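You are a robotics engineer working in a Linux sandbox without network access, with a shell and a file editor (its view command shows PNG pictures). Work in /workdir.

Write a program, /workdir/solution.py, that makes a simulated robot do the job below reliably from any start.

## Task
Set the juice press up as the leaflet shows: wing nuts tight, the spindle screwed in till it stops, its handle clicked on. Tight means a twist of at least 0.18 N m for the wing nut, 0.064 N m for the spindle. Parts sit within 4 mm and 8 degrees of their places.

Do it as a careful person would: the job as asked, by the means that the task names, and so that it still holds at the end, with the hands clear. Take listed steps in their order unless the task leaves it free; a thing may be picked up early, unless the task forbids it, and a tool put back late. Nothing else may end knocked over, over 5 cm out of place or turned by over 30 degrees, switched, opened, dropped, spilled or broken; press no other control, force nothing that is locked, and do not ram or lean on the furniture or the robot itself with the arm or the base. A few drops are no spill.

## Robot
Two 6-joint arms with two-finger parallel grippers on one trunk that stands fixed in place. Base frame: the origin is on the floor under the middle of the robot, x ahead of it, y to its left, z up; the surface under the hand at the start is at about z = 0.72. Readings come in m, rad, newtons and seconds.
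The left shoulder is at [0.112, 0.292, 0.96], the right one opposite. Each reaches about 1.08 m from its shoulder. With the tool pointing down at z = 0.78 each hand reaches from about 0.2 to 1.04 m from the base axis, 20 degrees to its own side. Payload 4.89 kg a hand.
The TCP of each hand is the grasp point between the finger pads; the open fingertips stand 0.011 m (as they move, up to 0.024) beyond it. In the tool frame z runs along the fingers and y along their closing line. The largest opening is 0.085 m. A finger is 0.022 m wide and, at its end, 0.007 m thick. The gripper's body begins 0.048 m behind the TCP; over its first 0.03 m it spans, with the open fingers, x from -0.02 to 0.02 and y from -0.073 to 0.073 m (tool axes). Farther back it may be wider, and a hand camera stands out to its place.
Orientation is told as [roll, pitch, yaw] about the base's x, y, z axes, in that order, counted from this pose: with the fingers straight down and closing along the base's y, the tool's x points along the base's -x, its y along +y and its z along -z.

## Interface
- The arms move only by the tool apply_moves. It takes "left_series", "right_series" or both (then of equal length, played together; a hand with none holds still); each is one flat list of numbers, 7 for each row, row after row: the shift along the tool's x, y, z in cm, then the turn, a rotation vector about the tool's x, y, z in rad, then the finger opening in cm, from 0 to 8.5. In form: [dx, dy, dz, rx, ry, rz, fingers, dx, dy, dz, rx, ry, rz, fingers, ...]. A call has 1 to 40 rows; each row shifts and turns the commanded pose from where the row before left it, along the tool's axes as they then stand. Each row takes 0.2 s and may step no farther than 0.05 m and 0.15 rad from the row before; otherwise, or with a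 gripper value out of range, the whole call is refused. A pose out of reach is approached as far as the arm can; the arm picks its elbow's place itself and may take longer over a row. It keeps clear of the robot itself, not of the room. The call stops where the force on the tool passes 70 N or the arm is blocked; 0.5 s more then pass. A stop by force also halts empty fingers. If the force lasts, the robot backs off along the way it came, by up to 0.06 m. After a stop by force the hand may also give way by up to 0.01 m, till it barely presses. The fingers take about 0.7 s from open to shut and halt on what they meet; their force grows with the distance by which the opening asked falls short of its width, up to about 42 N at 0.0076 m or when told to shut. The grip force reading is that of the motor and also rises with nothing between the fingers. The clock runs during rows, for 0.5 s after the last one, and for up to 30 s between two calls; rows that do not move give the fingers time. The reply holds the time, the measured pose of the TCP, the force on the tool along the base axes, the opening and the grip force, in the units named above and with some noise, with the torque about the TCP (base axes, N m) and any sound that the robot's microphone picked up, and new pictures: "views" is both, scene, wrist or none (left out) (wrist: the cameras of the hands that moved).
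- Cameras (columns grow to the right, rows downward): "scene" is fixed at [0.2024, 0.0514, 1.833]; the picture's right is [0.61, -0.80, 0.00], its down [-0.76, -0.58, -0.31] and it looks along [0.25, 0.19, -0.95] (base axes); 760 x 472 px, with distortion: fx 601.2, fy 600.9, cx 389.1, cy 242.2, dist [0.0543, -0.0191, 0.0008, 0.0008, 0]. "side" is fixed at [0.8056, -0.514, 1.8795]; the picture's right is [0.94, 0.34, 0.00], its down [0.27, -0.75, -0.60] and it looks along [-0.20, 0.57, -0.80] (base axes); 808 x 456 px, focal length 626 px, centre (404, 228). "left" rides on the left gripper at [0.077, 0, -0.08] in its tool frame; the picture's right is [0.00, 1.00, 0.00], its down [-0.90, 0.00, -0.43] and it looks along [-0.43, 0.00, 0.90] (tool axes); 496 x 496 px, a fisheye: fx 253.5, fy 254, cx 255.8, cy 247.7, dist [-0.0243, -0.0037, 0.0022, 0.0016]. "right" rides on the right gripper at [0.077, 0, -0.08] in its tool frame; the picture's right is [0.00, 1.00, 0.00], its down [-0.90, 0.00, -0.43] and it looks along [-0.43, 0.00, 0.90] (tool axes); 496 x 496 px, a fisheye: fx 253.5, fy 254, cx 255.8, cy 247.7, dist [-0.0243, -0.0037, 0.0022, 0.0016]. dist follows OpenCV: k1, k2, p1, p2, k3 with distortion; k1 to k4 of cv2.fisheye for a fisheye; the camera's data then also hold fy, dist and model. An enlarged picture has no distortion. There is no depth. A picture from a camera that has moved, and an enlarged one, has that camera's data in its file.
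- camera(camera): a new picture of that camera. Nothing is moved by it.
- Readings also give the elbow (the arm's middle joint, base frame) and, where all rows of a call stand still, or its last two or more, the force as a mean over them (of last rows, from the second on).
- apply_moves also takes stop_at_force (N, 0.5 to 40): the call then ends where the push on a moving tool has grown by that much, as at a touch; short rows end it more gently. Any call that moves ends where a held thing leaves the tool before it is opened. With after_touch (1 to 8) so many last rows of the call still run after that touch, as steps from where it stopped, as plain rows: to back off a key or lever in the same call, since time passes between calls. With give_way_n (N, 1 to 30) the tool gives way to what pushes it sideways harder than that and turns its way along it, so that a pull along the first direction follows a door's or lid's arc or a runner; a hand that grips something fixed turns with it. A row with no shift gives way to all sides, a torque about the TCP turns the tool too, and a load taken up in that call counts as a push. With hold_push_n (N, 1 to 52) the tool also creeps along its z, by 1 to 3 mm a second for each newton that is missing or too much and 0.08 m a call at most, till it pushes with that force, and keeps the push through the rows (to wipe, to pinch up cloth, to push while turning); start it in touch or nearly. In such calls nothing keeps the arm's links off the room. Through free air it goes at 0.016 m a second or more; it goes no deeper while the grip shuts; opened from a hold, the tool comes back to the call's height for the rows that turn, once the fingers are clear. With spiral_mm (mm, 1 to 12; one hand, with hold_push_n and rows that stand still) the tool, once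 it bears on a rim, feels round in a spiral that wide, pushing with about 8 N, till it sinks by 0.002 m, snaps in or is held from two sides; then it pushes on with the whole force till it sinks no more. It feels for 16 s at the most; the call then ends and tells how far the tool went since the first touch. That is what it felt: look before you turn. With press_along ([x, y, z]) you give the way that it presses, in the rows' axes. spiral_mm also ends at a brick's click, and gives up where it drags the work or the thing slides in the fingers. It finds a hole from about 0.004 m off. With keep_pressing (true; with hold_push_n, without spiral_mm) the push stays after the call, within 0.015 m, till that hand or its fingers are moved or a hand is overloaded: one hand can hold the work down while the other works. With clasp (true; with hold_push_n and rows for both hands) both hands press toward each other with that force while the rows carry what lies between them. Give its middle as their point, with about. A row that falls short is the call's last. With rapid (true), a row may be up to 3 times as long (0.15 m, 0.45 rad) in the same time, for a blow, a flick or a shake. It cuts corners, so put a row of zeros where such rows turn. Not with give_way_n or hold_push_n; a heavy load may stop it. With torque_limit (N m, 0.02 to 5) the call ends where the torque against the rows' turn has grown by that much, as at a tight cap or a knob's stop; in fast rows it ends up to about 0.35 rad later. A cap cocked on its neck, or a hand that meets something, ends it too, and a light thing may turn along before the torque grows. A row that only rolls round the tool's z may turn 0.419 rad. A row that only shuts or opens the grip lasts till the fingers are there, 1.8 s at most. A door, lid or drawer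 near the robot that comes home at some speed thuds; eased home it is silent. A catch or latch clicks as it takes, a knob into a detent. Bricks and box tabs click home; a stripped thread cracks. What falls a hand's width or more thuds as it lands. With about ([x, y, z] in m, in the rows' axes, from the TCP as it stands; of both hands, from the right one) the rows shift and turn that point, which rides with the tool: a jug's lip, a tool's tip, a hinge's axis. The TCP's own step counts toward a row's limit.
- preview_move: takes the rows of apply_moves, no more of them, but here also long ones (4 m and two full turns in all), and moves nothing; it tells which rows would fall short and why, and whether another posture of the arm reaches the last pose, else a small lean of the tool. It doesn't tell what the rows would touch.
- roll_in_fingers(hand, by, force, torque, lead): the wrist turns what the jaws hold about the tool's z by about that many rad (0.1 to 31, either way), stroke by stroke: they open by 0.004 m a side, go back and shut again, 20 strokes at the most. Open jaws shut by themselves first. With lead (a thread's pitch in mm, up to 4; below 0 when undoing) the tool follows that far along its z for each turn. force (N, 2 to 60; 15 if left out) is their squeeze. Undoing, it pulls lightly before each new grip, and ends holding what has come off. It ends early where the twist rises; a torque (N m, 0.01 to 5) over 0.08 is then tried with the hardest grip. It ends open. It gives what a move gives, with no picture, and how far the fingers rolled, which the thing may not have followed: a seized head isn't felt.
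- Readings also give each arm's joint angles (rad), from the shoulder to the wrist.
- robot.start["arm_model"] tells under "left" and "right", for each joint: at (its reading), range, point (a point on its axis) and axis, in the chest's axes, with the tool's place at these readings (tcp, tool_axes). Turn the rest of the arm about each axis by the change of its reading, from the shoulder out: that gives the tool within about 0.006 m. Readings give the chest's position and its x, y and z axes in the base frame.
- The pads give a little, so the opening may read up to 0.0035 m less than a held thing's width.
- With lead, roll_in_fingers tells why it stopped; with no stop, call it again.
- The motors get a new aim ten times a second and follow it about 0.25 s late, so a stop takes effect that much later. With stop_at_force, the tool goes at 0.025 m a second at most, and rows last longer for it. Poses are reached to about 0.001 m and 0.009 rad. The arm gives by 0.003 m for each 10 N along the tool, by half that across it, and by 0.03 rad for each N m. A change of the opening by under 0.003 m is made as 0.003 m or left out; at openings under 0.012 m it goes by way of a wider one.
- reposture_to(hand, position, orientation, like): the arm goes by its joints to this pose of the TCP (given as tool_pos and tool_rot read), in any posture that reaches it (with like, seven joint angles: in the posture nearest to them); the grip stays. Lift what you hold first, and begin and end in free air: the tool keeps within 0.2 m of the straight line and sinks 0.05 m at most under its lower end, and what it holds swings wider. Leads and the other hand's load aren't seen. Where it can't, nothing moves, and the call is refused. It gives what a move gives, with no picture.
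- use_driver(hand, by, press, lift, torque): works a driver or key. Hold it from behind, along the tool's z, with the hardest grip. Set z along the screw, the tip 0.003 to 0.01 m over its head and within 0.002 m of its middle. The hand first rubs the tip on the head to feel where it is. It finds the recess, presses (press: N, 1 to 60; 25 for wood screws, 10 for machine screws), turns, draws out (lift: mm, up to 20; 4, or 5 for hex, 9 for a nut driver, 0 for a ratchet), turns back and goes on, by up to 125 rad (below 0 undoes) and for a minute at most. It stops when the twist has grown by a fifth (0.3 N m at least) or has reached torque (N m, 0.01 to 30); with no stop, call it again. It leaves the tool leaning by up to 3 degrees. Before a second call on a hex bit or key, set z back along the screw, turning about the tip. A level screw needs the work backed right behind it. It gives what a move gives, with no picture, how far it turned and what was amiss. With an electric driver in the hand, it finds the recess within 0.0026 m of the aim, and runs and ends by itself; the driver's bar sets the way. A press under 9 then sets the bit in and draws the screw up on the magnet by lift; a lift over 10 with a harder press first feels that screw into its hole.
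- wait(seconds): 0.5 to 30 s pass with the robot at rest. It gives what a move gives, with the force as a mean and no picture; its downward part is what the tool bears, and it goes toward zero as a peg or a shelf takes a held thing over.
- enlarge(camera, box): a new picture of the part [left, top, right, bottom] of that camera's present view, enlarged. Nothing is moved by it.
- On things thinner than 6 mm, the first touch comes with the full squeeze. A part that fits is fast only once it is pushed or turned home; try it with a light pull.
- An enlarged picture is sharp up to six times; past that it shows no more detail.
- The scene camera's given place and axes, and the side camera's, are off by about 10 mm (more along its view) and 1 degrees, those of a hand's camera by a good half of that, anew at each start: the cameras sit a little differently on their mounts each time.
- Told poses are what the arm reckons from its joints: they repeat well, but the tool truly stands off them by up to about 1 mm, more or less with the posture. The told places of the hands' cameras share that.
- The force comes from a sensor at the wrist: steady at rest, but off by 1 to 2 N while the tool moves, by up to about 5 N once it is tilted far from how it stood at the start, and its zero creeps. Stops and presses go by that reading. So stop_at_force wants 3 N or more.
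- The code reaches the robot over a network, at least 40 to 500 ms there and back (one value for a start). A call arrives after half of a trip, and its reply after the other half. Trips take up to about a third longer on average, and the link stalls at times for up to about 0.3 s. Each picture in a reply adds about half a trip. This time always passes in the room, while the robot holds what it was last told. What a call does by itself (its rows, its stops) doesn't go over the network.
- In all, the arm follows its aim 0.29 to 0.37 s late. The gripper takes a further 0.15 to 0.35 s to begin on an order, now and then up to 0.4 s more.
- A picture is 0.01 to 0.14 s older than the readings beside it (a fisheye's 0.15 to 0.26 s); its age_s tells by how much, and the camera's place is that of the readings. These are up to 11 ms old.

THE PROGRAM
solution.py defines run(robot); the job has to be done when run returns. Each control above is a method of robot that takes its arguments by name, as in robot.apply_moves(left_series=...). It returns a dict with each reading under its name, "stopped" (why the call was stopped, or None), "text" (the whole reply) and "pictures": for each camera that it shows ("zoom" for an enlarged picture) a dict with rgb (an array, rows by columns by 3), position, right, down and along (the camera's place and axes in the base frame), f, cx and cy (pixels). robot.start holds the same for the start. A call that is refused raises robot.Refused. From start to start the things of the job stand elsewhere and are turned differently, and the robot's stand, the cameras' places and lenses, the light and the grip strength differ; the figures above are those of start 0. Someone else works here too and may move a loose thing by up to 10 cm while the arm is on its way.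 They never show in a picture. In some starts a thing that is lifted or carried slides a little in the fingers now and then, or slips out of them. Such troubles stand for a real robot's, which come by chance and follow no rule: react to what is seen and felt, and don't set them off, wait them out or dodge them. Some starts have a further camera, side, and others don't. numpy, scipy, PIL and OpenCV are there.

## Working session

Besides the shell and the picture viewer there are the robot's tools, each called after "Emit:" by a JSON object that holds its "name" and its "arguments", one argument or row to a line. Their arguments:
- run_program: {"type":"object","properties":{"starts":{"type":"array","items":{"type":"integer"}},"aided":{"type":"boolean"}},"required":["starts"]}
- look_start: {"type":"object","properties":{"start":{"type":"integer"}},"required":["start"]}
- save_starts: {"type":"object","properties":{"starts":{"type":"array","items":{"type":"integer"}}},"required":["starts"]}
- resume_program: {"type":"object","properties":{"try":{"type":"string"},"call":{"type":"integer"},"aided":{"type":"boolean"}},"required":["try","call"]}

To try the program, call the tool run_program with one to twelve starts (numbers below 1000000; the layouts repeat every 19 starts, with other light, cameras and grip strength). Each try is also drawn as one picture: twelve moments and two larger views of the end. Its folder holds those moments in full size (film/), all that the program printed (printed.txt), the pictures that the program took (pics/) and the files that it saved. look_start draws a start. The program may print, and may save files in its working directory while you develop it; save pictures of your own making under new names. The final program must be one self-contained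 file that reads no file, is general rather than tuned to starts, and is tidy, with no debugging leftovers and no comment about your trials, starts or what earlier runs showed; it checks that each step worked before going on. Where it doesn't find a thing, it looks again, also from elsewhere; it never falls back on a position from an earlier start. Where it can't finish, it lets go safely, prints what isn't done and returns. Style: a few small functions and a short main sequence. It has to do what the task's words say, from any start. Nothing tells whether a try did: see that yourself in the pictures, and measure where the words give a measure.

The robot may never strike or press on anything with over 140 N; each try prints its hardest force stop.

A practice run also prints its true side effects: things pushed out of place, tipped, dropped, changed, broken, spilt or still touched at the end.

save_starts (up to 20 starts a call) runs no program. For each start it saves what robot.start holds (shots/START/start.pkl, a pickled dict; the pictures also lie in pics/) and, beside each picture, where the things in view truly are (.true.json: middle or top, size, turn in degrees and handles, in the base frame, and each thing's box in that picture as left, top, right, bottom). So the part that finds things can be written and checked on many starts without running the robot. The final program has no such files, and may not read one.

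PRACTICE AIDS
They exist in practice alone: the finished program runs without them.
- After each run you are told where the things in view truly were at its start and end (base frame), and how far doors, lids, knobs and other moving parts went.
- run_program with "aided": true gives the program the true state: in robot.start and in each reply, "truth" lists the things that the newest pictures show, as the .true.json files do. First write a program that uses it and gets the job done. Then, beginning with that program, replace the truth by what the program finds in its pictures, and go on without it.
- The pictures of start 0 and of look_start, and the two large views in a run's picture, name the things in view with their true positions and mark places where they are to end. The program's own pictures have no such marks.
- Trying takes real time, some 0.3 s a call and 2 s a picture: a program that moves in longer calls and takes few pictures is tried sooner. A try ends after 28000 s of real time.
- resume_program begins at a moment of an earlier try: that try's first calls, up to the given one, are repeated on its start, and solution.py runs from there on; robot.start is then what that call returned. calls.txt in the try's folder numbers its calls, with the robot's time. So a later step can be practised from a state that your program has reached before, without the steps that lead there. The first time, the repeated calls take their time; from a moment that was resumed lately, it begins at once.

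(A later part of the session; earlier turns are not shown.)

```bash
cd /workdir; cat src/70_survey.py src/80_grips.py
```

```text
# ---------------------------------------------------------------- finding the press and its parts

def freedom(across, up, tilt, yaw):
    """How far a pose may be off, from mm and degrees."""
    return np.r_[np.array([across, across, up]) * MM, np.radians([tilt, tilt, yaw])]


def best(fits):
    return max(fits, key=lambda found: found[1], default=(None, 0))


def park(cell, hand):
    """Takes a hand out of the other's way."""
    y = -0.48 if hand is cell.right else cell.frame.T[1, 3] + 0.1
    home = pose((0.4, y, 1.2)) @ DOWN
    if hand.move(*(cell.route(home) if hand is cell.hand else [home])):
        raise Trouble(f'the {hand.name} arm could not be moved aside')


def work_with(cell, hand):
    """Changes hands; a camera that is used for the first time is calibrated on the frame."""
    if hand is not cell.hand:
        park(cell, cell.hand)
        cell.hand = hand
    if not hand.lens.error[:3, 3].any():
        calibrate(cell, scan(cell, FRAME_VIEWS), freedom(0.3, 0.3, 0, 0.1))


def find_frame(cell):
    """Looks over the table, from several places if need be, for the press frame."""
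    hand = cell.hand
    for x, y, yaw in ((0.45, 0.22, 0), (0.55, 0.1, 20), (0.45, 0.0, -20), (0.65, 0.25, 0)):
        hand.move(pose((x, y, 1.16)) @ gaze(yaw, 15))
        ahead = np.array([x + 0.2, y, 0.72])
        for T in candidates(FRAME, np.eye(4), [hand.look(ahead, 1)], ahead, 0.35, [ahead[2]]):
            view, base = hand.look(put(T, FRAME.middle), 0.24), pose(FRAME.solids[0].middle)
            T, score = best(fit(FRAME, T @ base @ spin(Z, turn) @ inv(base), [view], freedom(25, 10, 1, 8),
                                np.array([20, 12, 8, 5, 3, 2, 1]) * MM) for turn in range(0, 360, 90))
            if score > 0.3:
                cell.frame.T = level(T)
                return view
    raise Trouble('the press frame was not found')


# Point in the frame, radius and distance (mm), then the yaw and slant of the gaze (degrees).
WIDE_VIEWS = [((-20, 0, 90), 190, 370, -80, 30), ((-200, 180, 0), 240, 460, 0, 5),
              ((-20, 0, 90), 170, 330, 0, 48), ((-200, -190, 0), 240, 460, 0, 5),
              ((0, -230, 0), 240, 460, 45, 5), ((-20, 0, 90), 200, 450, 90, 35),
              ((-20, 0, 90), 190, 330, 155, 5), ((20, 190, 0), 240, 460, 70, 10)]
FRAME_VIEWS = [((-20, 0, 90), 170, 330, 10, 45), ((-40, -120, 40), 240, 420, 40, 25),
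               ((-20, 0, 90), 170, 330, 90, 45), ((-20, -60, 60), 220, 360, 140, 25)]


def scan(cell, views=WIDE_VIEWS):
    return [cell.view(put(cell.frame.T, np.array(at) * MM), radius * MM, distance * MM, gaze(yaw, slant))
            for at, radius, distance, yaw, slant in views]


def calibrate(cell, views, slack):
    """Solves for the hand camera's error on its mount; returns the frame's pose as the views show it."""
    T = cell.frame.T
    for reaches in (narrowing(10, 2), narrowing(1.5)):
        T, score = fit(FRAME, T, views, slack, reaches, cell.things(cell.frame)[1:], cell.hand.lens)
    if score < 0.35:
        cell.hand.lens.error = np.eye(4)
        raise Trouble(f'the {cell.hand.name} camera could not be calibrated')
    return T


def survey(cell):
    """Finds the frame, calibrates the left camera on it, and notes where the parts lie."""
    park(cell, cell.right)
    views = [find_frame(cell), *scan(cell)]
    cell.frame.T = calibrate(cell, views, freedom(15, 10, 0, 3))
    for part in cell.parts[1:]:
        part.T, score = spot(cell, part, views[1:], put(cell.frame.T, -0.11 * X), 0.38)
        if score < 0.38:
            verified(cell, part, part.T)


OTHER_TURNS = {BOARD: [(0, 0, 180)], BEAM: [(25, 0, 0), (-25, 0, 0), (0, 10, 0), (0, -10, 0)],
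               NUT: [(30, 0, 0), (-30, 0, 0), (0, 0, 30), (0, 0, -30), (0, 25, 0), (0, -25, 0)]}


def narrowing(first, last=0.5):
    """Search widths from first down to last mm."""
    return np.geomspace(first, last, int(np.log(first / last) / 0.45) + 2) * MM


def refit(model, T, views, others):
    """Fits a part that lies near a pose, from other heights and turns too while the fit is poor."""
    views = [view for view in views if view.shows(view.project(put(T, model.middle)), -30)]
    slack, fits = np.clip(model.radius / MM / 5, 4, 10), []
    starts = [(0, (0, 0, 0)), *[(0, turn) for turn in OTHER_TURNS.get(model, ())], (8, (0, 0, 0)), (-8, (0, 0, 0))]
    for rise, turn in starts if views else ():
        back = np.mean([unit(view.eye - T[:3, 3]) for view in views], axis=0)
        at = nudge(model, T, np.r_[back * rise * MM, T[:3, :3] @ np.radians(turn)])
        at, score = fit(model, at, views, freedom(slack, slack, 10, 10), narrowing(slack, 2), others)
        if model is PAN and score > 0.3 and len(views) > 1:
            at = best(fit(SPOUT, at @ spin(Z, a), views, freedom(0, 0, 0, 4), [2 * MM], [(PAN, at @ spin(Z, a)), *others])
                      for a in range(0, 360, 6))[0]
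        at, score = fit(model, at, views, freedom(3, 3, 5, 5), narrowing(1.3), others)
        taken = any(other is model and np.linalg.norm(put(at, model.middle) - put(there, model.middle)) < model.radius / 2
                    for other, there in others)
        fits.append((at, 0 if taken else score))
        if not 0.15 < best(fits)[1] < 0.58:
            break
    return best(fits)


def steadied(cell, part, T, score, views):
    """A fitted pose, stood level on the table or the board if the views allow that."""
    floor = min(cell.table, cell.table + 8 * MM, key=lambda z: abs(T[2, 3] - z))
    if lean(T) > 7 or abs(T[2, 3] - floor) > 4 * MM:
        return T, score
    top = pose(2 * part.model.middle)
    flat = level(T @ top) @ inv(top)
    flat, merit = fit(part.model, raised(flat, floor - flat[2, 3]), views, freedom(3, 0.5, 0, 3), narrowing(1.3), cell.things(part)[1:])
    return (flat, score) if merit > 0.8 * score else (T, score)


def spot(cell, part, views, middle, half, heights=(0, 8, 17)):
    """The best place for a part in an area of the views, at some heights (mm) over the table; its score."""
    model, others = part.model, cell.things(part)[1:]
    floors, room = cell.table + np.array(heights) * MM, functools.partial(BENCH.distance, cell.frame.T)
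    T, score = best(refit(model, T, views, others) for rest in model.rests
                    for T in candidates(model, rest, views, middle, half, floors, others, room))
    return steadied(cell, part, T, score, views) if score > 0.2 else (None, 0)


def recheck(cell, part, views, least=0.45):
    """Refits a part near where it was; False if the newest view does not show it there."""
    others, height = cell.things(part)[1:], (put(part.T, part.model.corners)[:, 2].min() - cell.table) / MM
    T, score = refit(part.model, part.T, views, others)
    if score < 0.58:
        T, score = best([(T, score), spot(cell, part, views, part.middle, 0.015, height + np.array([-8, 0, 8]))])
    if score < least or fit(part.model, T, views[-1:], freedom(0.3, 0.3, 0.3, 0.3), [0.7 * MM], others)[1] < least:
        return False
    part.T = steadied(cell, part, T, score, views)[0]
    return True


def close_looks(cell, part):
    """Two close views of a part, from different sides."""
    heading = np.degrees(np.arctan2(-cell.hand.T[0, 1], cell.hand.T[1, 1]))
    views = []
    for slant in (0, 32):
        views.append(cell.view(part.middle, part.model.radius + 0.05, 0.27 + part.model.radius / 2,
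                               gaze(heading, slant), part, views))
    return views


def verified(cell, part, T):
    """Close views of a part if it does lie near a pose; else None, and its pose is forgotten."""
    part.T = T
    if T is not None:
        views = close_looks(cell, part)
        if recheck(cell, part, views):
            return views
    part.T = None


def wide_looks(cell, last):
    """Areas to search, as (views, middle, half the width): round a last pose, the table, then it bit by bit."""
    def area(middle):
        return [cell.view(middle, 0.19, 0.4, gaze(yaw, slant)) for yaw, slant in ((0, 0), (40, 25))], middle, 0.15

    if last is not None:
        yield area(np.r_[last[:2, 3], cell.table])
    yield scan(cell), put(cell.frame.T, -0.11 * X), 0.38
    for x, y in itertools.product((-0.3, -0.07, 0.16), (-0.25, 0, 0.25)):
        yield area(put(cell.frame.T, np.array([x, y, 0])))


def search(cell, part, last):
    """Looks for a part on the table and on the press, first where it was last; returns close views of it."""
    top = max([cell.table + 0.075, *[p.T[2, 3] + 2 * p.model.middle[2] for p in cell.parts if p.seated]])
    on_press = np.arange(BASE_TOP, (top - cell.table) / MM + 10, 12.5)
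    for views, middle, half in wide_looks(cell, last):
        finds = [spot(cell, part, views, middle, half)]
        if np.linalg.norm((middle - cell.frame.middle)[:2]) < 0.2:
            finds.append(spot(cell, part, views, cell.frame.middle, 0.11, on_press))
        for T, _ in sorted(finds, key=lambda found: -found[1]):
            if close := verified(cell, part, T):
                return close
    raise Trouble(f'the {part.model.name} was not found')


def find(cell, part):
    """Brings the poses of a part and of its neighbours up to date; returns close views of it."""
    last = part.T
    views = verified(cell, part, last) or search(cell, part, last)
    for other in cell.parts[1:]:
        if other is not part and not other.seated and other.T is not None:
            if all(view.shows(view.project(other.middle), 20) for view in views):
                recheck(cell, other, views)
    return views


# ---------------------------------------------------------------- choosing grips

HOVER, LIFT, LET_GO = 0.06, 0.02, 6
Grip = collections.namedtuple('Grip', 'T width opening cost')
ROUND, HALVES = [spin(Z, a) for a in range(0, 360, 15)], [np.eye(4), spin(Z, 180)]
ACROSS, TILTS = [spin(Z, 90), spin(Z, -90)], (0, 12, -12, 24, -24, 35, -35, 45, -45)


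def grips(frames, width, bites, tilts=TILTS, shifts=(0,), spare=14, cost=0):
    """Grips that close along the y of some frames in a part; the tips go a bite (mm) past them."""
    return [Grip(frame @ DOWN @ spin(Y, tilt) @ pose(np.array([shift, 0, bite - fingertip(width)]) * MM),
                 width, width + spare, cost + 0.5 * rank + abs(shift) / 12)
            for frame in frames for tilt in tilts for shift in shifts for rank, bite in enumerate(bites)]


def around(turns, x=0, y=0, z=0):
    """Frames at a point (mm), turned about the part's axis, and turned round if it is off that axis."""
    return [turn @ pose(np.array([x, y, z]) * MM) @ half for turn in turns for half in (HALVES if x or y else HALVES[:1])]


def wing_grips(slope, width, cost):
    frames = [half @ pose((0, 0, (14 - slope / 20) * MM)) @ spin(Y, slope) @ turn for half in HALVES for turn in ACROSS]
    tilts = [side * tilt for tilt in (0, 15, 30, *range(45, 140, 9), 150, 180) for side in (1, -1)]
    return grips(frames[:4 if slope else 2], width, (6.5, 4.5, 3), tilts, (0, 3, -3, 6, -6), 10, cost)


GRIPS = {
    BEAKER: grips(around(ROUND, z=28), 44, (10, 5)),
    PAN: grips(around(ROUND, y=52.6, z=16), 4, (9, 4), spare=16),
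    DISC: grips(around(ROUND, z=5), 60, (3.2, 0.5), spare=12),
    BASKET: grips(around(ROUND, y=42.8, z=68), 4, (7, 3), spare=16),
    PLATE: grips(around(ROUND, z=21), 24, (10, 5, 2), (*TILTS, 52, -52)),
    BEAM: [grip for x in (0, 15, 30, 45) for grip in grips(around(HALVES, x=x, z=8), 28, (5, 2, -1), cost=x / 15)]
          + grips(around(ROUND, z=22), 26, (4.5, 2.5), spare=10, cost=2),
    WASHER: grips(around(ROUND, z=1.6), 24, (3.4, 0.7), TILTS[:7], (0, 5, -5, 8, -8), 12),
    NUT: wing_grips(0, 37.6, 0) + wing_grips(29, 34.4, 4) + grips(
        [pose((0, 0, 10.4 * MM)) @ spin(X, a) @ half for a in (90, -90) for half in HALVES], 21, (6.5, 3, 0), TILTS, (0, 4, -4), 10, 4),
    SPINDLE: grips(around(ROUND, z=93), 28, (9,), (0, 6, -6, 12, -12, 20, -20)),
    HANDLE: [grip for a in (0, 20, -20) for grip in grips(around([h @ spin(Z, a) for h in HALVES], z=9), 26, (7, 4, 1), cost=abs(a) / 10)],
}


def way_in(T):
    """The most upright direction in the plane of the pads."""
    return unit(Z - T[2, 1] * T[:3, 1])


def backed(T, distance):
    return pose(way_in(T) * distance) @ T


def awkwardness(T, arm, roll):
    """A cost for bringing the arm, from a roll of its wrist, to a tool pose; inf if it cannot work there."""
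    if lean(T @ DOWN) > 80 or not arm.reachable(T) or not arm.reachable(backed(T, HOVER)):
        return np.inf
    return ((lean(T @ DOWN) / 30) ** 2 + 30 * max(arm.overreach(T) + 0.02, 0)
            + max(abs(arm.roll(T)) - 2.4, 0) + abs(arm.roll(T) - roll) / 5)


def tightness(T, cell, part, shut, opening, least=0.6 * MM):
    """A cost for how hemmed in the hand is on its way to a tool pose; inf if it does not fit."""
    cost = 0
    for distance, gap in ((0, shut), (4 * MM, opening), (20 * MM, opening), (40 * MM, opening), (HOVER, opening)):
        room = cell.room(backed(T, distance), gap, part)
        if room.min() < least:
            return np.inf
        cost += (np.clip(1 - room / (7 * MM), 0, 1) ** 2).sum() * (distance > 0)
    return cost


def best_goal(cell, part, grip, goals, limit, known):
    """The cost and the pose of the goal at which a part in this grip is set down best."""
    def once(function, T, *more):
        key = function, (T.round(4) + 0).tobytes()
        if key not in known:
            known[key] = function(T, *more)
        return known[key]

    offers = [(cost + 0.6 * once(awkwardness, goal @ grip.T, cell.hand, 0), goal) for cost, goal in goals]
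    return cheapest(offers, lambda goal, _: (
        once(tightness, goal @ grip.T, cell, part, grip.width, grip.width + LET_GO), goal), limit)


def lift_for(cell, part):
    """How far a part has to rise to come off a post or out of a socket."""
    things = cell.things(part)
    return next((h for h in LIFT * np.arange(1, 3, 0.5) if gaps(part.model, raised(part.T, h), things).min() > 4 * MM), LIFT)


def plan(cell, part, goals):
    """The cheapest grip with room for the hand both where the part lies and at one of the goals."""
    def surcharge(grip, limit):
        T = part.T @ grip.T
        cost = tightness(T, cell, part, grip.width, grip.opening)
        if cost >= limit or gaps(jaws(round(grip.opening)), T, [(part.model, part.T)]).min() < MM:
            return np.inf, None
        rest, goal = best_goal(cell, part, grip, goals, limit - cost, known)
        if (goal is None or cell.way_out(backed(T, HOVER), grip.opening, []) is None
                or cell.way_out(raised(T, lift), grip.width, [(part, inv(grip.T))]) is None):
            return np.inf, None
        return cost + rest, grip

    if min(gaps(part.model, raised(part.T, h * MM), cell.things(part)).min() for h in (7, 14, 20)) < -2.5 * MM:
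        return None
    roll, lift, known = cell.hand.roll(cell.hand.aim), lift_for(cell, part), {}
    return cheapest([(grip.cost + awkwardness(part.T @ grip.T, cell.hand, roll), grip)
                     for grip in GRIPS[part.model] if lean(goals[0][1] @ grip.T @ DOWN) < 80], surcharge)[1]


def free_places(cell, part, rest):
    """Poses, with costs, in which a part can be put down for a while: on the bare table, or in its socket."""
    model, F = part.model, cell.frame.T
    if model is SPINDLE:
        return [(0, cell.board.T @ pose(SOCKET) @ turn) for turn in ROUND if cell.board.T is not None]
    spots = put(F, np.array([(x, y, 0.004) for x in np.arange(-0.37, 0.1, 0.02) for y in np.arange(-0.32, 0.3, 0.02)]))
    room = np.min([(Model('', *m.solids[1:]) if m is BENCH else m).distance(T, spots) for m, T in cell.things(part)], axis=0)
    room = np.minimum(room, spots[:, 0] - F[0, 3] + 0.43) - model.radius
    cost = 3 * np.linalg.norm(spots - part.middle, axis=1) + 20 * np.maximum(0.07 - room, 0) + np.where(room < 0.015, np.inf, 0)
    places = []
    while len(places) < 48 and np.isfinite(cost.min()):
        x, y, _ = spots[cost.argmin()]
        if cell.room(pose((x, y, cell.table + 0.06)) @ DOWN, 60, part).min() > 0 and cell.left.overreach(pose((x, y, cell.table)) @ DOWN) < -0.1:
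            places += [(cost.min(), pose((x, y, 0)) @ resting(model, turn @ rest, cell.table + MM)) for turn in ROUND[::2]]
        cost[np.linalg.norm(spots[:, :2] - (x, y), axis=1) < 0.07] = np.inf
    return places
```

```bash
cd /workdir; cat src/85_handle.py src/87_fasten.py src/90_steps.py
```

```text
# ---------------------------------------------------------------- picking up and setting down

def check_hold(cell, point, radius):
    """Pictures a spot and refits the held part in that picture; returns the view."""
    hand, part = cell.hand, cell.held
    view, others = hand.look(point, radius), cell.things()[1:]
    T, score = fit(part.model, hand.T @ part.hold, [view], freedom(1, 0.3, 2, 2), narrowing(1.5), others)
    if score < 0.55:
        T, score = best([(T, score + 0.1), refit(part.model, hand.T @ part.hold, [view], others)])
    if score < 0.35 or hand.gap < 1.5 or part.model.distance(T, put(hand.T, np.array([0.012 * Z]))) > 0.02:
        cell.held, part.T = None, raised(hand.T @ part.hold, cell.table - (hand.T @ part.hold)[2, 3])
        raise Trouble(f'the {part.model.name} is not in the hand')
    part.T, part.hold = T, inv(hand.T) @ T
    return view


def slid(part, hold):
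    """How far the held part has moved in the fingers since it was held so."""
    points = np.array([0 * Z, 2 * part.model.middle]) if part.model.fold == 0 else part.model.skin
    return np.linalg.norm(put(part.hold, points) - put(hold, points), axis=1).max()


def approach(cell, part, goals, views):
    """Brings the open hand over a part, as seen from there; returns the grip, or None if there is none."""
    hand = cell.hand
    for _ in range(4):
        grip = plan(cell, part, goals)
        if not grip:
            return None
        if apart(hand.T, backed(part.T @ grip.T, HOVER))[0] > 3 * MM or abs(hand.gap - grip.opening) > 2:
            hand.opening = grip.opening
            cell.travel(backed(part.T @ grip.T, HOVER))
        planned, views = part.T, [*views[:2], hand.look(part.middle, part.model.radius + 0.012)]
        if not recheck(cell, part, views):
            views = find(cell, part)
        elif (apart(planned, part.T)[0] < 4 * MM and apart(planned, part.T)[1] < 0.12
              and tightness(part.T @ grip.T, cell, part, grip.width, grip.opening, -0.2 * MM) < np.inf):
            return grip
    raise Trouble(f'the {part.model.name} could not be approached')


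def close_on(cell, part, grip):
    """Goes down from hovering, and shuts the fingers on a part."""
    hand, T = cell.hand, part.T @ grip.T
    hand.move(backed(T, HOVER), rest=0)
    for _ in range(2):
        hand.move(T, step=3.5 * MM, stop_at_force=6)
    if apart(hand.T, T)[0] > 2.5 * MM:
        raise Trouble(f'the fingers met something beside the {part.model.name}')
    if part.model is WASHER and cell.room(raised(T, -1.5 * MM), grip.width, part).min() < 0:
        hand.move(raised(T, -4 * MM), step=0.5 * MM, stop_at_force=3)
        hand.move(raised(hand.aim, 0.8 * MM))
    view = hand.look(part.middle, part.model.radius + 0.012)
    if fit(part.model, part.T, [view], freedom(0.7, 0.5, 1, 2), narrowing(1.2, 0.7), cell.things(part)[1:])[1] < 0.35:
        raise Trouble(f'the {part.model.name} is no longer there')
    hand.fingers(grip.width - 10)
    if not max(grip.width - 5, 1.5) < hand.gap < grip.width + 4:
        raise Trouble(f'the fingers missed the {part.model.name}')
    cell.held, part.hold = part, inv(hand.T) @ part.T


def pick(cell, part, goals, views):
    """Picks a part up so that it can be set down at one of the goals; False if there is no way to."""
    hand, grip = cell.hand, approach(cell, part, goals, views)
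    if not grip:
        return False
    close_on(cell, part, grip)
    start, hold = hand.aim, part.hold
    if hand.move(raised(start, lift_for(cell, part)), step=4 * MM, stop_at_force=20):
        raise Trouble(f'the {part.model.name} did not come free')
    check_hold(cell, put(hand.T @ hold, part.model.middle), part.model.radius + 0.012)
    if slid(part, hold) > 5 * MM:
        hand.move(start, step=2.5 * MM, stop_at_force=4)
        release(cell)
        raise Trouble(f'the {part.model.name} slid in the fingers')
    return True


def carry(cell, goals, height, support=None):
    """Takes the held part to a height over the best goal; returns that goal as seen from there."""
    hand, part = cell.hand, cell.held
    for _ in range(3):
        held = Grip(inv(part.hold), hand.gap + 1, None, 0)
        goal = best_goal(cell, part, held, [(cost, raised(T, 2 * MM)) for cost, T in goals], np.inf, {})[1]
        if goal is None:
            raise Trouble(f'there is no room to set the {part.model.name} down')
        goal = raised(goal, -2 * MM)
        cell.travel(raised(goal, height) @ held.T)
        view = check_hold(cell, put(raised(goal, height / 2), part.model.middle), part.model.radius + height / 2 + 0.02)
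        if apart(part.hold, inv(held.T))[0] < 3 * MM and apart(part.hold, inv(held.T))[1] < 0.07:
            break
    if support:
        others = [*cell.things(support)[1:], (part.model, part.T)]
        T, score = fit(support.model, support.T, [view], freedom(1, 0.1, 0, 0), narrowing(1.5), others)
        if score > 0.3:
            goal = T @ inv(support.T) @ goal
    return goal


def lower(cell, goal, entry):
    """Lowers the held part to a goal, feeling for the way in if it lands on a rim."""
    hand, part = cell.hand, cell.held

    def short():
        return (hand.T @ part.hold - goal)[2, 3]

    if not hand.move(raised(goal, entry + 6 * MM) @ inv(part.hold), step=5 * MM, stop_at_force=8):
        hand.move(raised(goal, -0.5 * MM) @ inv(part.hold), step=2.5 * MM, stop_at_force=8)
    if 2 * MM < short() < entry + 3 * MM:
        hand.play([hand.aim] * 3, hold_push_n=8, spiral_mm=4, press_along=(-hand.T[2, :3]).tolist())
        hand.move(raised(hand.T, -short()), step=2.5 * MM, stop_at_force=8)
    if short() > 2 * MM:
        raise Trouble(f'the {part.model.name} did not go down into its place')


def withdraw(cell):
    if cell.hand.move(backed(cell.hand.aim, HOVER), step=5 * MM, stop_at_force=8):
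        raise Trouble('the hand did not come clear')


def release(cell):
    """Opens the fingers and lifts the hand off the part."""
    hand, part = cell.hand, cell.held
    part.T, cell.held = hand.T @ part.hold, None
    hand.fingers(hand.gap + LET_GO + 2)
    withdraw(cell)


def put_down(cell, places):
    entry = SOCKET_DEPTH if cell.held.model is SPINDLE else 0
    lower(cell, carry(cell, places, entry + LIFT), entry)
    release(cell)


def back_off(cell):
    """Lifts the hand after a mishap; it keeps what it still holds."""
    hand, part = cell.hand, cell.held
    if not part:
        hand.fingers(max(hand.opening, hand.gap + LET_GO))
    hand.move(backed(hand.aim, 0.04), step=5 * MM, stop_at_force=15)
    if part:
        check_hold(cell, put(hand.T @ part.hold, part.model.middle), part.model.radius + 0.02)


def let_go(cell):
    """Puts down what the hand holds, in a free place."""
    if cell.held:
        put_down(cell, [place for rest in cell.held.model.rests for place in free_places(cell, cell.held, rest)])
# ---------------------------------------------------------------- seating, screwing and clicking on

ROLL_END = 2.88
Thread = collections.namedtuple('Thread', 'grips twist')
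THREADS = {NUT: Thread(grips(around(HALVES, z=19), 4, (4,), (0,), spare=44), 0.36),
           SPINDLE: Thread(grips(around(ROUND, z=93), 28, (7,), (0,), spare=12), 0.2)}
HUB_GRIPS = grips(around(HALVES, z=9), 26, (5,), (0,))


def upright_at(place, T):
    """A place, turned about the vertical as a pose is."""
    return pose(place[:3, 3], turn_of(level(T)))


def regrip(cell, part, grips):
    """Rolls the open hand back as far as it goes, and shuts it on a part that stands on its thread."""
    hand = cell.hand
    grip = min((g for g in grips if hand.roll(part.T @ g.T) > -ROLL_END), key=lambda g: hand.roll(part.T @ g.T))
    T, hand.opening = part.T @ grip.T, grip.opening
    if apart(hand.aim, T)[0] > 8 * MM or lean(hand.aim @ DOWN) > 3:
        cell.travel(raised(T, 0.03))
    else:
        hand.twirl(hand.roll(T) - hand.roll(hand.aim), 0.4)
        hand.settle()
    if hand.move(T, step=3.5 * MM, stop_at_force=6):
        raise Trouble(f'the fingers met something beside the {part.model.name}')
    zero = hand.twist
    hand.fingers(grip.width - 10)
    if not max(grip.width - 5, 1.5) < hand.gap < grip.width + 4:
        raise Trouble(f'the fingers missed the {part.model.name}')
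    return zero


def tighten(hand, twist):
    """Turns on in small steps; True once the wrist keeps reading a twist."""
    for _ in range(16):
        if hand.roll(hand.aim) > ROLL_END:
            break
        hand.twirl(0.03, 0.1)
        for _ in range(3 if hand.twist >= twist else 0):
            hand.play([hand.aim])
            if hand.twist >= 0.9 * twist:
                return True
    return False


def follow(cell, part):
    """Refits the height and the turn of a part on its thread."""
    view = cell.hand.look(part.middle, part.model.radius + 0.008)
    T, score = fit(part.model, part.T, [view], freedom(0.4, 1.5, 0.5, 8), narrowing(2.5), cell.things(part)[1:])
    if score > 0.3:
        part.T = upright_at(raised(part.T, (T - part.T)[2, 3]), T)
    return score > 0.3


def screw(cell, part, place):
    """Turns a part that stands on its thread home, stroke by stroke, and tightens it."""
    hand, thread = cell.hand, THREADS[part.model]
    for stroke in range(24):
        zero, before = regrip(cell, part, thread.grips), hand.T
        speed = 0.32 if stroke and (part.T - place)[2, 3] > 4 * MM else 0.16
        stopped = hand.twirl(ROLL_END - hand.roll(before), speed, hold_push_n=4, torque_limit=0.5 * thread.twist)
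        tight = stopped and tighten(hand, zero + thread.twist)
        if tight and (part.T - place + hand.T - before)[2, 3] > 3.5 * MM:
            hand.twirl(-ROLL_END - hand.roll(hand.aim), 0.16)
            tight = False
        part.T = raised(part.T @ pose(turn=Z * (hand.roll(before) - hand.roll(hand.T))), (hand.T - before)[2, 3])
        hand.fingers(thread.grips[0].opening)
        follow(cell, part)
        if tight:
            return withdraw(cell)
    raise Trouble(f'the {part.model.name} does not get tight')


def withstands_pull(cell, part):
    """Tries whether a part is fast, with a light pull."""
    hand = cell.hand
    regrip(cell, part, HUB_GRIPS)
    start = hand.aim
    fast = hand.move(raised(start, 4 * MM), step=0.5 * MM, stop_at_force=4)
    hand.move(start, step=MM, stop_at_force=10)
    hand.fingers(HUB_GRIPS[0].opening)
    withdraw(cell)
    return bool(fast)


def click_on(cell, part, place):
    """Presses the handle home with the shut fingertips."""
    hand, top = cell.hand, pose(2 * part.model.middle + fingertip(0) * MM * Z)
    T = min((part.T @ top @ turn @ DOWN for turn in ROUND), key=lambda T: apart(T, hand.aim)[1])
    cell.travel(raised(T, 0.02))
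    hand.fingers(0)
    hand.move(raised(T, -0.022), step=1.2 * MM, stop_at_force=32)
    clicked = any(sound in hand.reply.get('heard', '') for sound in ('snap', 'click'))
    withdraw(cell)
    if not (clicked or withstands_pull(cell, part)):
        raise Trouble('the handle did not click on')
# ---------------------------------------------------------------- the steps of the leaflet

def put_aside(cell, part):
    """Moves a part to a free place on the table with either hand; False if neither can."""
    for hand, rest in itertools.product((cell.left, cell.right), part.model.rests[::-1]):
        working, cell.hand = cell.hand, hand
        places = free_places(cell, part, rest)
        possible, cell.hand = places and plan(cell, part, places), working
        if possible:
            work_with(cell, hand)
            if pick(cell, part, places, find(cell, part)):
                put_down(cell, places)
                return True
    return False


def make_way(cell, part):
    """Moves a part, or else what hems it in, to where it can be picked up."""
    others = [p for p in cell.parts[2:] if p is not part and not p.seated and p.T is not None and p.model is not SPINDLE]
    near = sorted((min(gaps(p.model, p.T, [(part.model, raised(part.T, 5 * MM))]))
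                   + np.linalg.norm(p.middle - part.middle) - p.model.radius, i) for i, p in enumerate(others))
    if not any(put_aside(cell, p) for p in [part, *[others[i] for gap, i in near if gap < 0.12]]):
        raise Trouble(f'the {part.model.name} cannot be reached')


# A part ends at a place (mm) on the axis of another, in one of some turns. It enters a guide of some
# depth on the way there, and is let go a rise above the place, to drop or to be fastened from there.
Step = collections.namedtuple('Step', 'model on at turns entry rise fasten', defaults=[0, None])
STEPS = [Step(BEAKER, FRAME, (RING_X, 0, BASE_TOP), ROUND, 4 * MM),
         Step(PAN, FRAME, (0, 0, PEDESTAL_TOP), ROUND[:1], 9 * MM),
         Step(DISC, PAN, (0, 0, 66), ROUND, 20 * MM),
         Step(BASKET, PAN, (0, 0, 71.3), ROUND, 15 * MM),
         Step(PLATE, BASKET, (0, 0, 129.6), ROUND, 16 * MM),
         Step(BEAM, FRAME, (0, 0, POST_TOP), ACROSS, 34 * MM),
         *[Step(WASHER, FRAME, (0, y, 211.8), ROUND, 15 * MM, 3.5 * MM) for y in (POST_Y, -POST_Y)],
         *[Step(NUT, FRAME, (0, y, 214.8), ROUND, 8 * MM, 7 * MM, screw) for y in (POST_Y, -POST_Y)],
         Step(SPINDLE, BEAM, (0, 0, 162.5), ROUND, 51 * MM, 9 * MM, screw),
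         Step(HANDLE, SPINDLE, (0, 0, 264.3), ACROSS, 10 * MM, 2.2 * MM, click_on)]


def place_of(cell, step):
    """The part on which a step's part sits, and the pose in which it belongs there."""
    x, y, z = np.array(step.at) * MM
    support = next(part for part in cell.parts if part.model is step.on)
    return support, pose((*put(support.T, np.array([x, y, 0]))[:2], cell.table + z), turn_of(cell.frame.T))


def in_place(T, place, step):
    x, y, z = (T - place)[:3, 3]
    return (np.hypot(x, y) < 2.8 * MM and -3 * MM < z < step.rise + 3 * MM and lean(T) < 6.5
            and min(apart(level(T), place @ turn)[1] for turn in step.turns) < 0.14)


def fetch(cell, part, place, step, goals):
    """Picks a step's part up, clearing the way if need be; False if it stands in its place already."""
    for _ in range(5):
        work_with(cell, cell.left)
        views = find(cell, part)
        if in_place(part.T, place, step):
            return False
        if pick(cell, part, goals, views):
            return True
        make_way(cell, part)
    raise Trouble(f'the {part.model.name} cannot be picked up')


def confirm(cell, part, place, step):
    """Checks by eye that a part that was let go sits in its place."""
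    view = cell.hand.look(part.middle, part.model.radius + 0.012)
    part.T, score = fit(part.model, part.T, [view], freedom(1, 1.5, 1, 3), narrowing(2.5), cell.things(part)[1:])
    if score < 0.45 or not in_place(part.T, place, step):
        find(cell, part)
    if not in_place(part.T, place, step):
        raise Trouble(f'the {part.model.name} does not sit in its place')


def fit_on(cell, part, step):
    """One attempt at a step, from wherever its part is."""
    support, place = place_of(cell, step)
    goals = [(0, raised(place, step.rise) @ turn) for turn in step.turns]
    if cell.held or fetch(cell, part, place, step, goals):
        lower(cell, carry(cell, goals, step.entry + 14 * MM, support), step.entry)
        release(cell)
        confirm(cell, part, place, step)
    if step.fasten:
        part.T = upright_at(raised(place, (part.T - place)[2, 3]), part.T)
        step.fasten(cell, part, place)
        confirm(cell, part, place, step._replace(rise=0))
    part.T, part.seated = upright_at(pose((*part.T[:2, 3], place[2, 3])), part.T), True


def do(cell, step):
    """Does a step of the leaflet, with new attempts after mishaps."""
    part = min((p for p in cell.parts if p.model is step.model and not p.seated), key=lambda p: p.T is None)
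    for attempt in range(9):
        try:
            if attempt:
                back_off(cell)
            if attempt % 2 == 0 or cell.held is not part:
                let_go(cell)
            return fit_on(cell, part, step)
        except (Trouble, cell.hand.robot.Refused) as trouble:
            print(f'{part.model.name}, attempt {attempt + 1}: {trouble}')
    raise Trouble(f'the {part.model.name} could not be fitted')


def clear_hands(cell):
    """Lets go of whatever is held and takes the working hand away."""
    try:
        let_go(cell)
        if cell.frame.T is not None:
            park(cell, cell.hand)
    except Trouble as trouble:
        print(f'The hand is not clear: {trouble}.')


def run(robot):
    cell, undone = Cell(robot), list(STEPS)
    try:
        survey(cell)
        while undone:
            do(cell, undone[0])
            del undone[0]
        print('The juice press is set up.')
    except (Trouble, robot.Refused) as trouble:
        print(f'Stopped: {trouble}. Not fitted:', ', '.join(step.model.name for step in undone))
    clear_hands(cell)
```

```bash
cd /workdir; cat dev/hooks.py dev/full.py dev/replay.py dev/why.py dev/sum.sh dev/n.sh dev/build.py dev/view.py
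```

```text
# ======== dev hooks
import pickle, time, traceback
TRUTH = {}; NOTES = open('notes.txt', 'w'); CALLS = [0]; CLOCK = [0]; DEPTH = [0]; CELL = []
def fmt(x):
    if isinstance(x, np.ndarray) and x.shape == (4, 4):
        L = inv(CELL[0].frame.T) @ x if CELL and CELL[0].frame.T is not None else x
        return f"<{L[0,3]*1e3:.1f},{L[1,3]*1e3:.1f},{L[2,3]*1e3:.1f} l{lean(L):.1f} y{np.degrees(np.arctan2(L[1,0],L[0,0])):.0f}>"
    if isinstance(x, Part): return x.model.name
    if isinstance(x, Grip): return f'Grip(w{x.width} c{x.cost:.1f} tilt{lean(x.T@DOWN):.0f})'
    return np.round(x, 3).tolist() if isinstance(x, (np.ndarray, float)) else x
def say(*a):
    print(f'[{CALLS[0]} {CLOCK[0]:.0f}s]' + ' ' * DEPTH[0], *[fmt(x) for x in a], file=NOTES, flush=True)
class Logged:
    def __init__(s, robot):
        s._r = robot; s.start = robot.start; s.Refused = robot.Refused
        s.keep('start', {}, robot.start)
    def keep(s, name, k, r):
        CLOCK[0] = r.get('time_s', CLOCK[0])
        for t in r.get('truth') or []: TRUTH[(t['name'], tuple(np.round(t.get('middle', t.get('centre', (0, 0, 0)))[:2], 2)))] = t
        d = dict(r); d['pictures'] = {c: dict(p, rgb=cv2.imencode('.png', p['rgb'], [cv2.IMWRITE_PNG_COMPRESSION, 1])[1]) for c, p in (r.get('pictures') or {}).items()}
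        with open('log.pkl', 'ab') as f: pickle.dump((CALLS[0], name, k, d), f)
        h = 'right' if 'right_series' in k else 'left'
        sound = [l for l in r.get('text', '').splitlines() if 'sound' in l.lower() or 'heard' in l.lower()]
        if name not in ('start', 'camera', 'enlarge') and (r.get('stopped') or sound or 'hold_push_n' in k or name != 'apply_moves'):
            say('  !', name, {a: b for a, b in k.items() if 'series' not in a and a != 'press_along'}, r.get('stopped'), sound, 'F', r[h + '_force'], 'M', r[h + '_ft_torque'])
    def __getattr__(s, name):
        def call(**k):
            r = getattr(s._r, name)(**k); CALLS[0] += 1; s.keep(name, k, r); return r
        return call
def record(tag, **k):
    with open('rec.pkl', 'ab') as f: pickle.dump((CALLS[0], tag, k), f)
def state(cell):
    return dict(parts=[(p.T, p.hold, p.seated) for p in cell.parts], held=cell.parts.index(cell.held) if cell.held else None, hand=cell.hand.name,
                hands={h.name: (h.lens.error, h.lens.table, h.mount, h.opening, {k: v for k, v in h.picture.items() if k != 'rgb'}) for h in (cell.left, cell.right)})
_look = Hand.look
def look(self, point, radius):
    v = _look(self, point, radius); v.call = CALLS[0]
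    record('look', T=self.T, gap=self.gap, point=point, radius=radius, side=self.name, state=state(CELL[0])); return v
Hand.look = look
LASTFIT = [None]
_fit = fit
def fit(*a, **k):
    LASTFIT[0] = _fit(*a, **k); return LASTFIT[0]
def spy(name, show):
    f = globals()[name]
    def g(*a, **k):
        DEPTH[0] += 1; t0 = time.process_time()
        try: r = f(*a, **k)
        except Trouble as e:
            if not getattr(e, 'told', 0): say(name, 'TROUBLE', e); e.told = 1
            raise
        finally: DEPTH[0] -= 1
        dt = time.process_time() - t0
        if name not in ('fit_on', 'let_go'): say(name, *show(r, *a), *([f'cpu {dt:.0f}s'] if dt > 8 else []))
        record(name, state=state(CELL[0]))
        return r
    globals()[name] = g
def feel(c): return ['gap', round(c.hand.gap, 1), 'F', np.round(c.hand.reply[c.hand.name + '_force'], 1).tolist()]
spy('calibrate', lambda r, c, *a: [c.hand.name, r[:3, 3], float(LASTFIT[0][1]), c.hand.lens.error[:3, 3] * 1e3])
spy('survey', lambda r, c: ['missing', [p.model.name for p in c.parts if p.T is None]])
spy('search', lambda r, c, p, l: [p, p.T])
spy('find', lambda r, c, p: [p, p.T, float(LASTFIT[0][1])])
spy('approach', lambda r, c, p, *a: [r, p.T, float(LASTFIT[0][1]), 'lean', round(lean(c.hand.T @ DOWN))])
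spy('close_on', lambda r, c, p, g: [*feel(c), 'off', ((c.hand.T - p.T @ g.T)[:3, 3] * 1e3).round(1)])
_check = check_hold
def check_hold(cell, *a):
    p = cell.held; h0 = p.hold; v = _check(cell, *a); d = inv(h0) @ p.hold
    say('hold', p.T, 'moved', ((put(p.hold, p.model.middle) - put(h0, p.model.middle)) * 1e3).round(1), np.degrees(h0[:3, :3] @ turn_of(d)).round(1), float(LASTFIT[0][1]), *feel(cell)); return v
spy('carry', lambda r, c, *a: [r, float(LASTFIT[0][1]), 'lean', round(lean(c.hand.T @ DOWN))])
spy('lower', lambda r, c, *a: [c.hand.T @ c.held.hold, *feel(c)])
spy('release', lambda r, c: feel(c))
spy('put_aside', lambda r, c, p: [r, p, p.T])
spy('regrip', lambda r, c, p, g: [c.hand.T, round(c.hand.roll(c.hand.T), 2), *feel(c), 'tw', r, c.hand.twist])
spy('tighten', lambda r, h, t: [r, t, h.twist, round(h.roll(h.T), 2)])
spy('follow', lambda r, c, p: [p.T, float(LASTFIT[0][1])])
spy('confirm', lambda r, c, p, *a: [p, p.T, float(LASTFIT[0][1])])
spy('do', lambda r, c, st: ['DONE', st.model.name])
spy('fit_on', lambda r, *a: [])
spy('let_go', lambda r, *a: [])
spy('click_on', lambda r, c, *a: [])
spy('withstands_pull', lambda r, c, *a: [r])
STEPS[-1] = STEPS[-1]._replace(fasten=click_on)
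def begin(robot, saved=None):
    robot = Logged(robot)
    if saved:
        st = pickle.loads(bytes.fromhex(saved)); robot.start = dict(robot.start)
        robot.start['pictures'] = {n: dict(h[4], rgb=np.full((496, 496, 3), 128, np.uint8)) for n, h in st['hands'].items()}
    cell = Cell(robot); CELL.append(cell)
    if saved:
        for p, s in zip(cell.parts, st['parts']): p.T, p.hold, p.seated = s
        for h in (cell.left, cell.right): h.lens.error, h.lens.table, h.mount, h.opening, _ = st['hands'][h.name]
        cell.held = None if st['held'] is None else cell.parts[st['held']]; cell.hand = getattr(cell, st['hand'])
    return cell
_run, _Cell = run, Cell
def run(robot):
    global Cell
    cell = begin(robot); Cell = lambda r: cell
    try: _run(cell.hand.robot)
    except Exception:
        say(traceback.format_exc()); print('CRASH')
    say('end cpu', time.process_time())
import sys,pickle,time,json,glob; sys.path.insert(0,'/workdir/dev')
from view import *
g=load(); globals().update({k:v for k,v in g.items() if not k.startswith('__')})
np.set_printoptions(precision=2,suppress=True,linewidth=200)
def stream(p):
    with open(p,'rb') as f:
        while True:
            try: yield pickle.load(f)
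            except EOFError: return
class Run:
    def __init__(s,d):
        s.d=d=(glob.glob(f'/workdir/runs/{d}')+glob.glob(f'/workdir/runs/{d}*'))[0]; s.log={c:(n,k,r) for c,n,k,r in stream(d+'/log.pkl')}; s.rec=list(stream(d+'/rec.pkl'))
        s.start=dict(s.log[0][2]); s.start['pictures']={c:s.dec(p) for c,p in s.start['pictures'].items()}
        s.looks={c:k for c,t,k in s.rec if t=='look'}
        if 'state' in s.rec[-1][2] or any('state' in k for k in s.looks.values()):
            st=[k['state'] for c,t,k in s.rec if 'state' in k][-1]; s.F=st['parts'][0][0]; s.lenses={}
            for n,h in st['hands'].items():
                s.start['pictures'].setdefault(n,dict(h[4],rgb=np.full((496,496,3),128,np.uint8)))
                s.lenses[n]=L=Lens(s.start['pictures'][n]); L.error,L.table=h[:2]
            s.lens=s.lenses['left']; return
        s.lens=Lens(s.start['pictures']['left']); s.lenses={'left':s.lens}
        for c,t,k in s.rec:
            if t=='survey': s.F=k['F']; s.lens.error=k['error']
            if t=='truth': s.truth=k['truth']
    def dec(s,p): return dict(p,rgb=cv2.imdecode(p['rgb'],1))
    def view(s,c):
        k=s.looks[c]; p=s.dec(list(s.log[c][2]['pictures'].values())[0]); v=View(p,s.lenses[k.get('side','left')],[(jaws(round(k['gap'])),k['T'])]); v.call=c; v.tool=k['T']; return v
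    def survey(s):
        e=[c for c,t,k in s.rec if t=='survey'][0]; return [s.view(c) for c in s.looks if c<=e][1:]
    def get(s,tag): return [(c,k) for c,t,k in s.rec if t==tag]
    def state(s,c,after=False):
        r=[k['state'] for cc,t,k in s.rec if cc<=c and 'state' in k and (after or cc<c or t=='look' or c not in s.looks)]; return r[-1]
    def cell(s,c,after=False):
        class Rb: start=s.start
        cell=Cell(Rb); st=s.state(c,after)
        for p,x in zip(cell.parts,st['parts']): p.T,p.hold,p.seated=x
        for h in (cell.left,cell.right):
            h.lens=s.lenses[h.name]; h.mount,h.opening=st['hands'][h.name][2:4]
            h.note([r for cc,(n,k,r) in s.log.items() if cc<=c and 'left_tool_pos' in r][-1])
        cell.held=None if st['held'] is None else cell.parts[st['held']]; cell.hand=getattr(cell,st['hand']); return cell
    def fmt(s,x):
        if x is None: return 'None'
        L=inv(s.F)@x; return f"<{L[0,3]*1e3:.1f},{L[1,3]*1e3:.1f},{L[2,3]*1e3:.1f} l{lean(L):.1f} y{np.degrees(np.arctan2(L[1,0],L[0,0])):.0f}>"
def why(cell,part):
    c=collections.Counter(); lift={m.name:round(1000*min(gaps(part.model,raised(part.T,h*MM),[(m,T)]).min() for h in (8,18,30)),1) for m,T in cell.things(part)}
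    for grip in GRIPS[part.model]:
        A=part.T@grip.T
        if lean(A@DOWN)>50: continue
        if awkwardness(A,cell.hand,0)>1e9: c['reach']+=1; continue
        if gaps(jaws(round(grip.opening)), grip.T, [(part.model, np.eye(4))]).min() < MM: c['self']+=1; continue
        r=set()
        for d,gap in((0,grip.width),(4*MM,grip.opening),(.02,grip.opening),(.04,grip.opening),(.06,grip.opening)):
            T=backed(A,d)
            if 1: r|={'arm-'+m.name.split()[-1] for m,at in cell.things(part) if m.distance(at,cell.hand.forearm(T)).min()<ARM_GIRTH}
            for m,at in cell.things(part):
                if gaps(gripper(round(gap)),T,[(m,at)]).min()<.6*MM: r.add(m.name.split()[-1])
        c['+'.join(sorted(r))]+=1
    return f"{(put(inv(cell.frame.T),part.middle)*1000).round()} {[(k,v) for k,v in lift.items() if v<0]} {c.most_common(6)}"
#!/bin/bash
# usage: sum.sh RUNNUMBER : troubles and odd things per start
for d in /workdir/runs/$1_start*; do echo "== $(basename $d) $(grep -c 'do DONE' $d/notes.txt) done, $(tail -1 $d/notes.txt)"; 
grep -h "TROUBLE\|missing \['\|search \|put_aside\|heard: [^s]\|spiral\|withstands\|Traceback\|tighten False" $d/notes.txt | sed -E "s/stopped in row ([0-9]+) \((left|right) hand\): /row \1: /; s/; the commanded pose [a-z' ,]*//; s/apply_moves //; s/'//g; s/, /,/g; s/ +/ /g; s/ F \[.*//" | cut -c1-${W:-130} | head -${2:-12}; done
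#!/bin/bash
# usage: n.sh run [from-pattern] [lines]
sed -n "/${2:-.}/,\$p" /workdir/runs/$1/notes.txt | grep -v '^ \|^Trace\|^$' | sed -E "s/stopped in row ([0-9]+) \((left|right) hand\): /row \1: /; s/the force on the tool changed by as much as was asked/FORCE/; s/; the commanded pose [a-z' ,]*//; s/apply_moves //; s/'//g; s/, /,/g" | cut -c1-${W:-190} | head -${3:-200}
import sys, glob
src=''.join(open(f).read() for f in sorted(glob.glob('/workdir/src/*.py'))).rstrip('\n')+'\n'
for f in sys.argv[1:]: src+='\n\n'+open(f).read()
compile(src,'solution.py','exec'); open('/workdir/solution.py','w').write(src); print(src.count('\n'),'lines')
import numpy as np, cv2
def load(*names, g=None):
    import glob
    g = {} if g is None else g
    for f in sorted(glob.glob('/workdir/src/*.py')):
        if not names or any(f.split('/')[-1].startswith(n) for n in names):
            exec(compile(open(f).read(), f, 'exec'), g)
    return g
def mont(ims,out='pics/m.png',cols=3,size=None):
    ims=[cv2.resize(i,(size,int(size*i.shape[0]/i.shape[1])),interpolation=cv2.INTER_AREA) if size else i for i in ims]
    h=max(i.shape[0] for i in ims); w=max(i.shape[1] for i in ims); rows=-(-len(ims)//cols)
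    W=np.zeros((rows*h,cols*w,3),np.uint8)
    for k,i in enumerate(ims): W[k//cols*h:k//cols*h+i.shape[0],k%cols*w:k%cols*w+i.shape[1]]=i
    cv2.imwrite(out,W[...,::-1])
def overlay(view,things,others=(),scale=1,crop=None,text=''):
    im=cv2.resize(view.rgb,None,fx=scale,fy=scale,interpolation=cv2.INTER_CUBIC); alluv=[]
    for m,T in things:
        k,sil=m.seen_edges(T,view.eye,[o for o in others if o[0] is not m])
        P=m.edges[k,:3]@T[:3,:3].T+T[:3,3]
        uv=(view.project(P)+.5)*scale-.5; alluv.append(uv)
        for (u,v),s in zip(uv,sil):
            if abs(u)<5000 and abs(v)<5000: cv2.circle(im,(int(round(u*16)),int(round(v*16))),16,(0,255,255) if s else (255,0,255),-1,cv2.LINE_AA,4)
    if crop and len(np.vstack(alluv)):
        uv=np.vstack(alluv); c=(uv.min(0)+uv.max(0))/2; w=max((uv.max(0)-uv.min(0)).max()*.6,20)
        s=crop/2/w; im=cv2.warpAffine(im,np.array([[s,0,crop/2-s*c[0]],[0,s,crop/2-s*c[1]]]),(crop,crop),flags=cv2.INTER_LINEAR)
    if text: cv2.putText(im,text,(3,14),0,.45,(255,255,0),1,cv2.LINE_AA)
    return im
```

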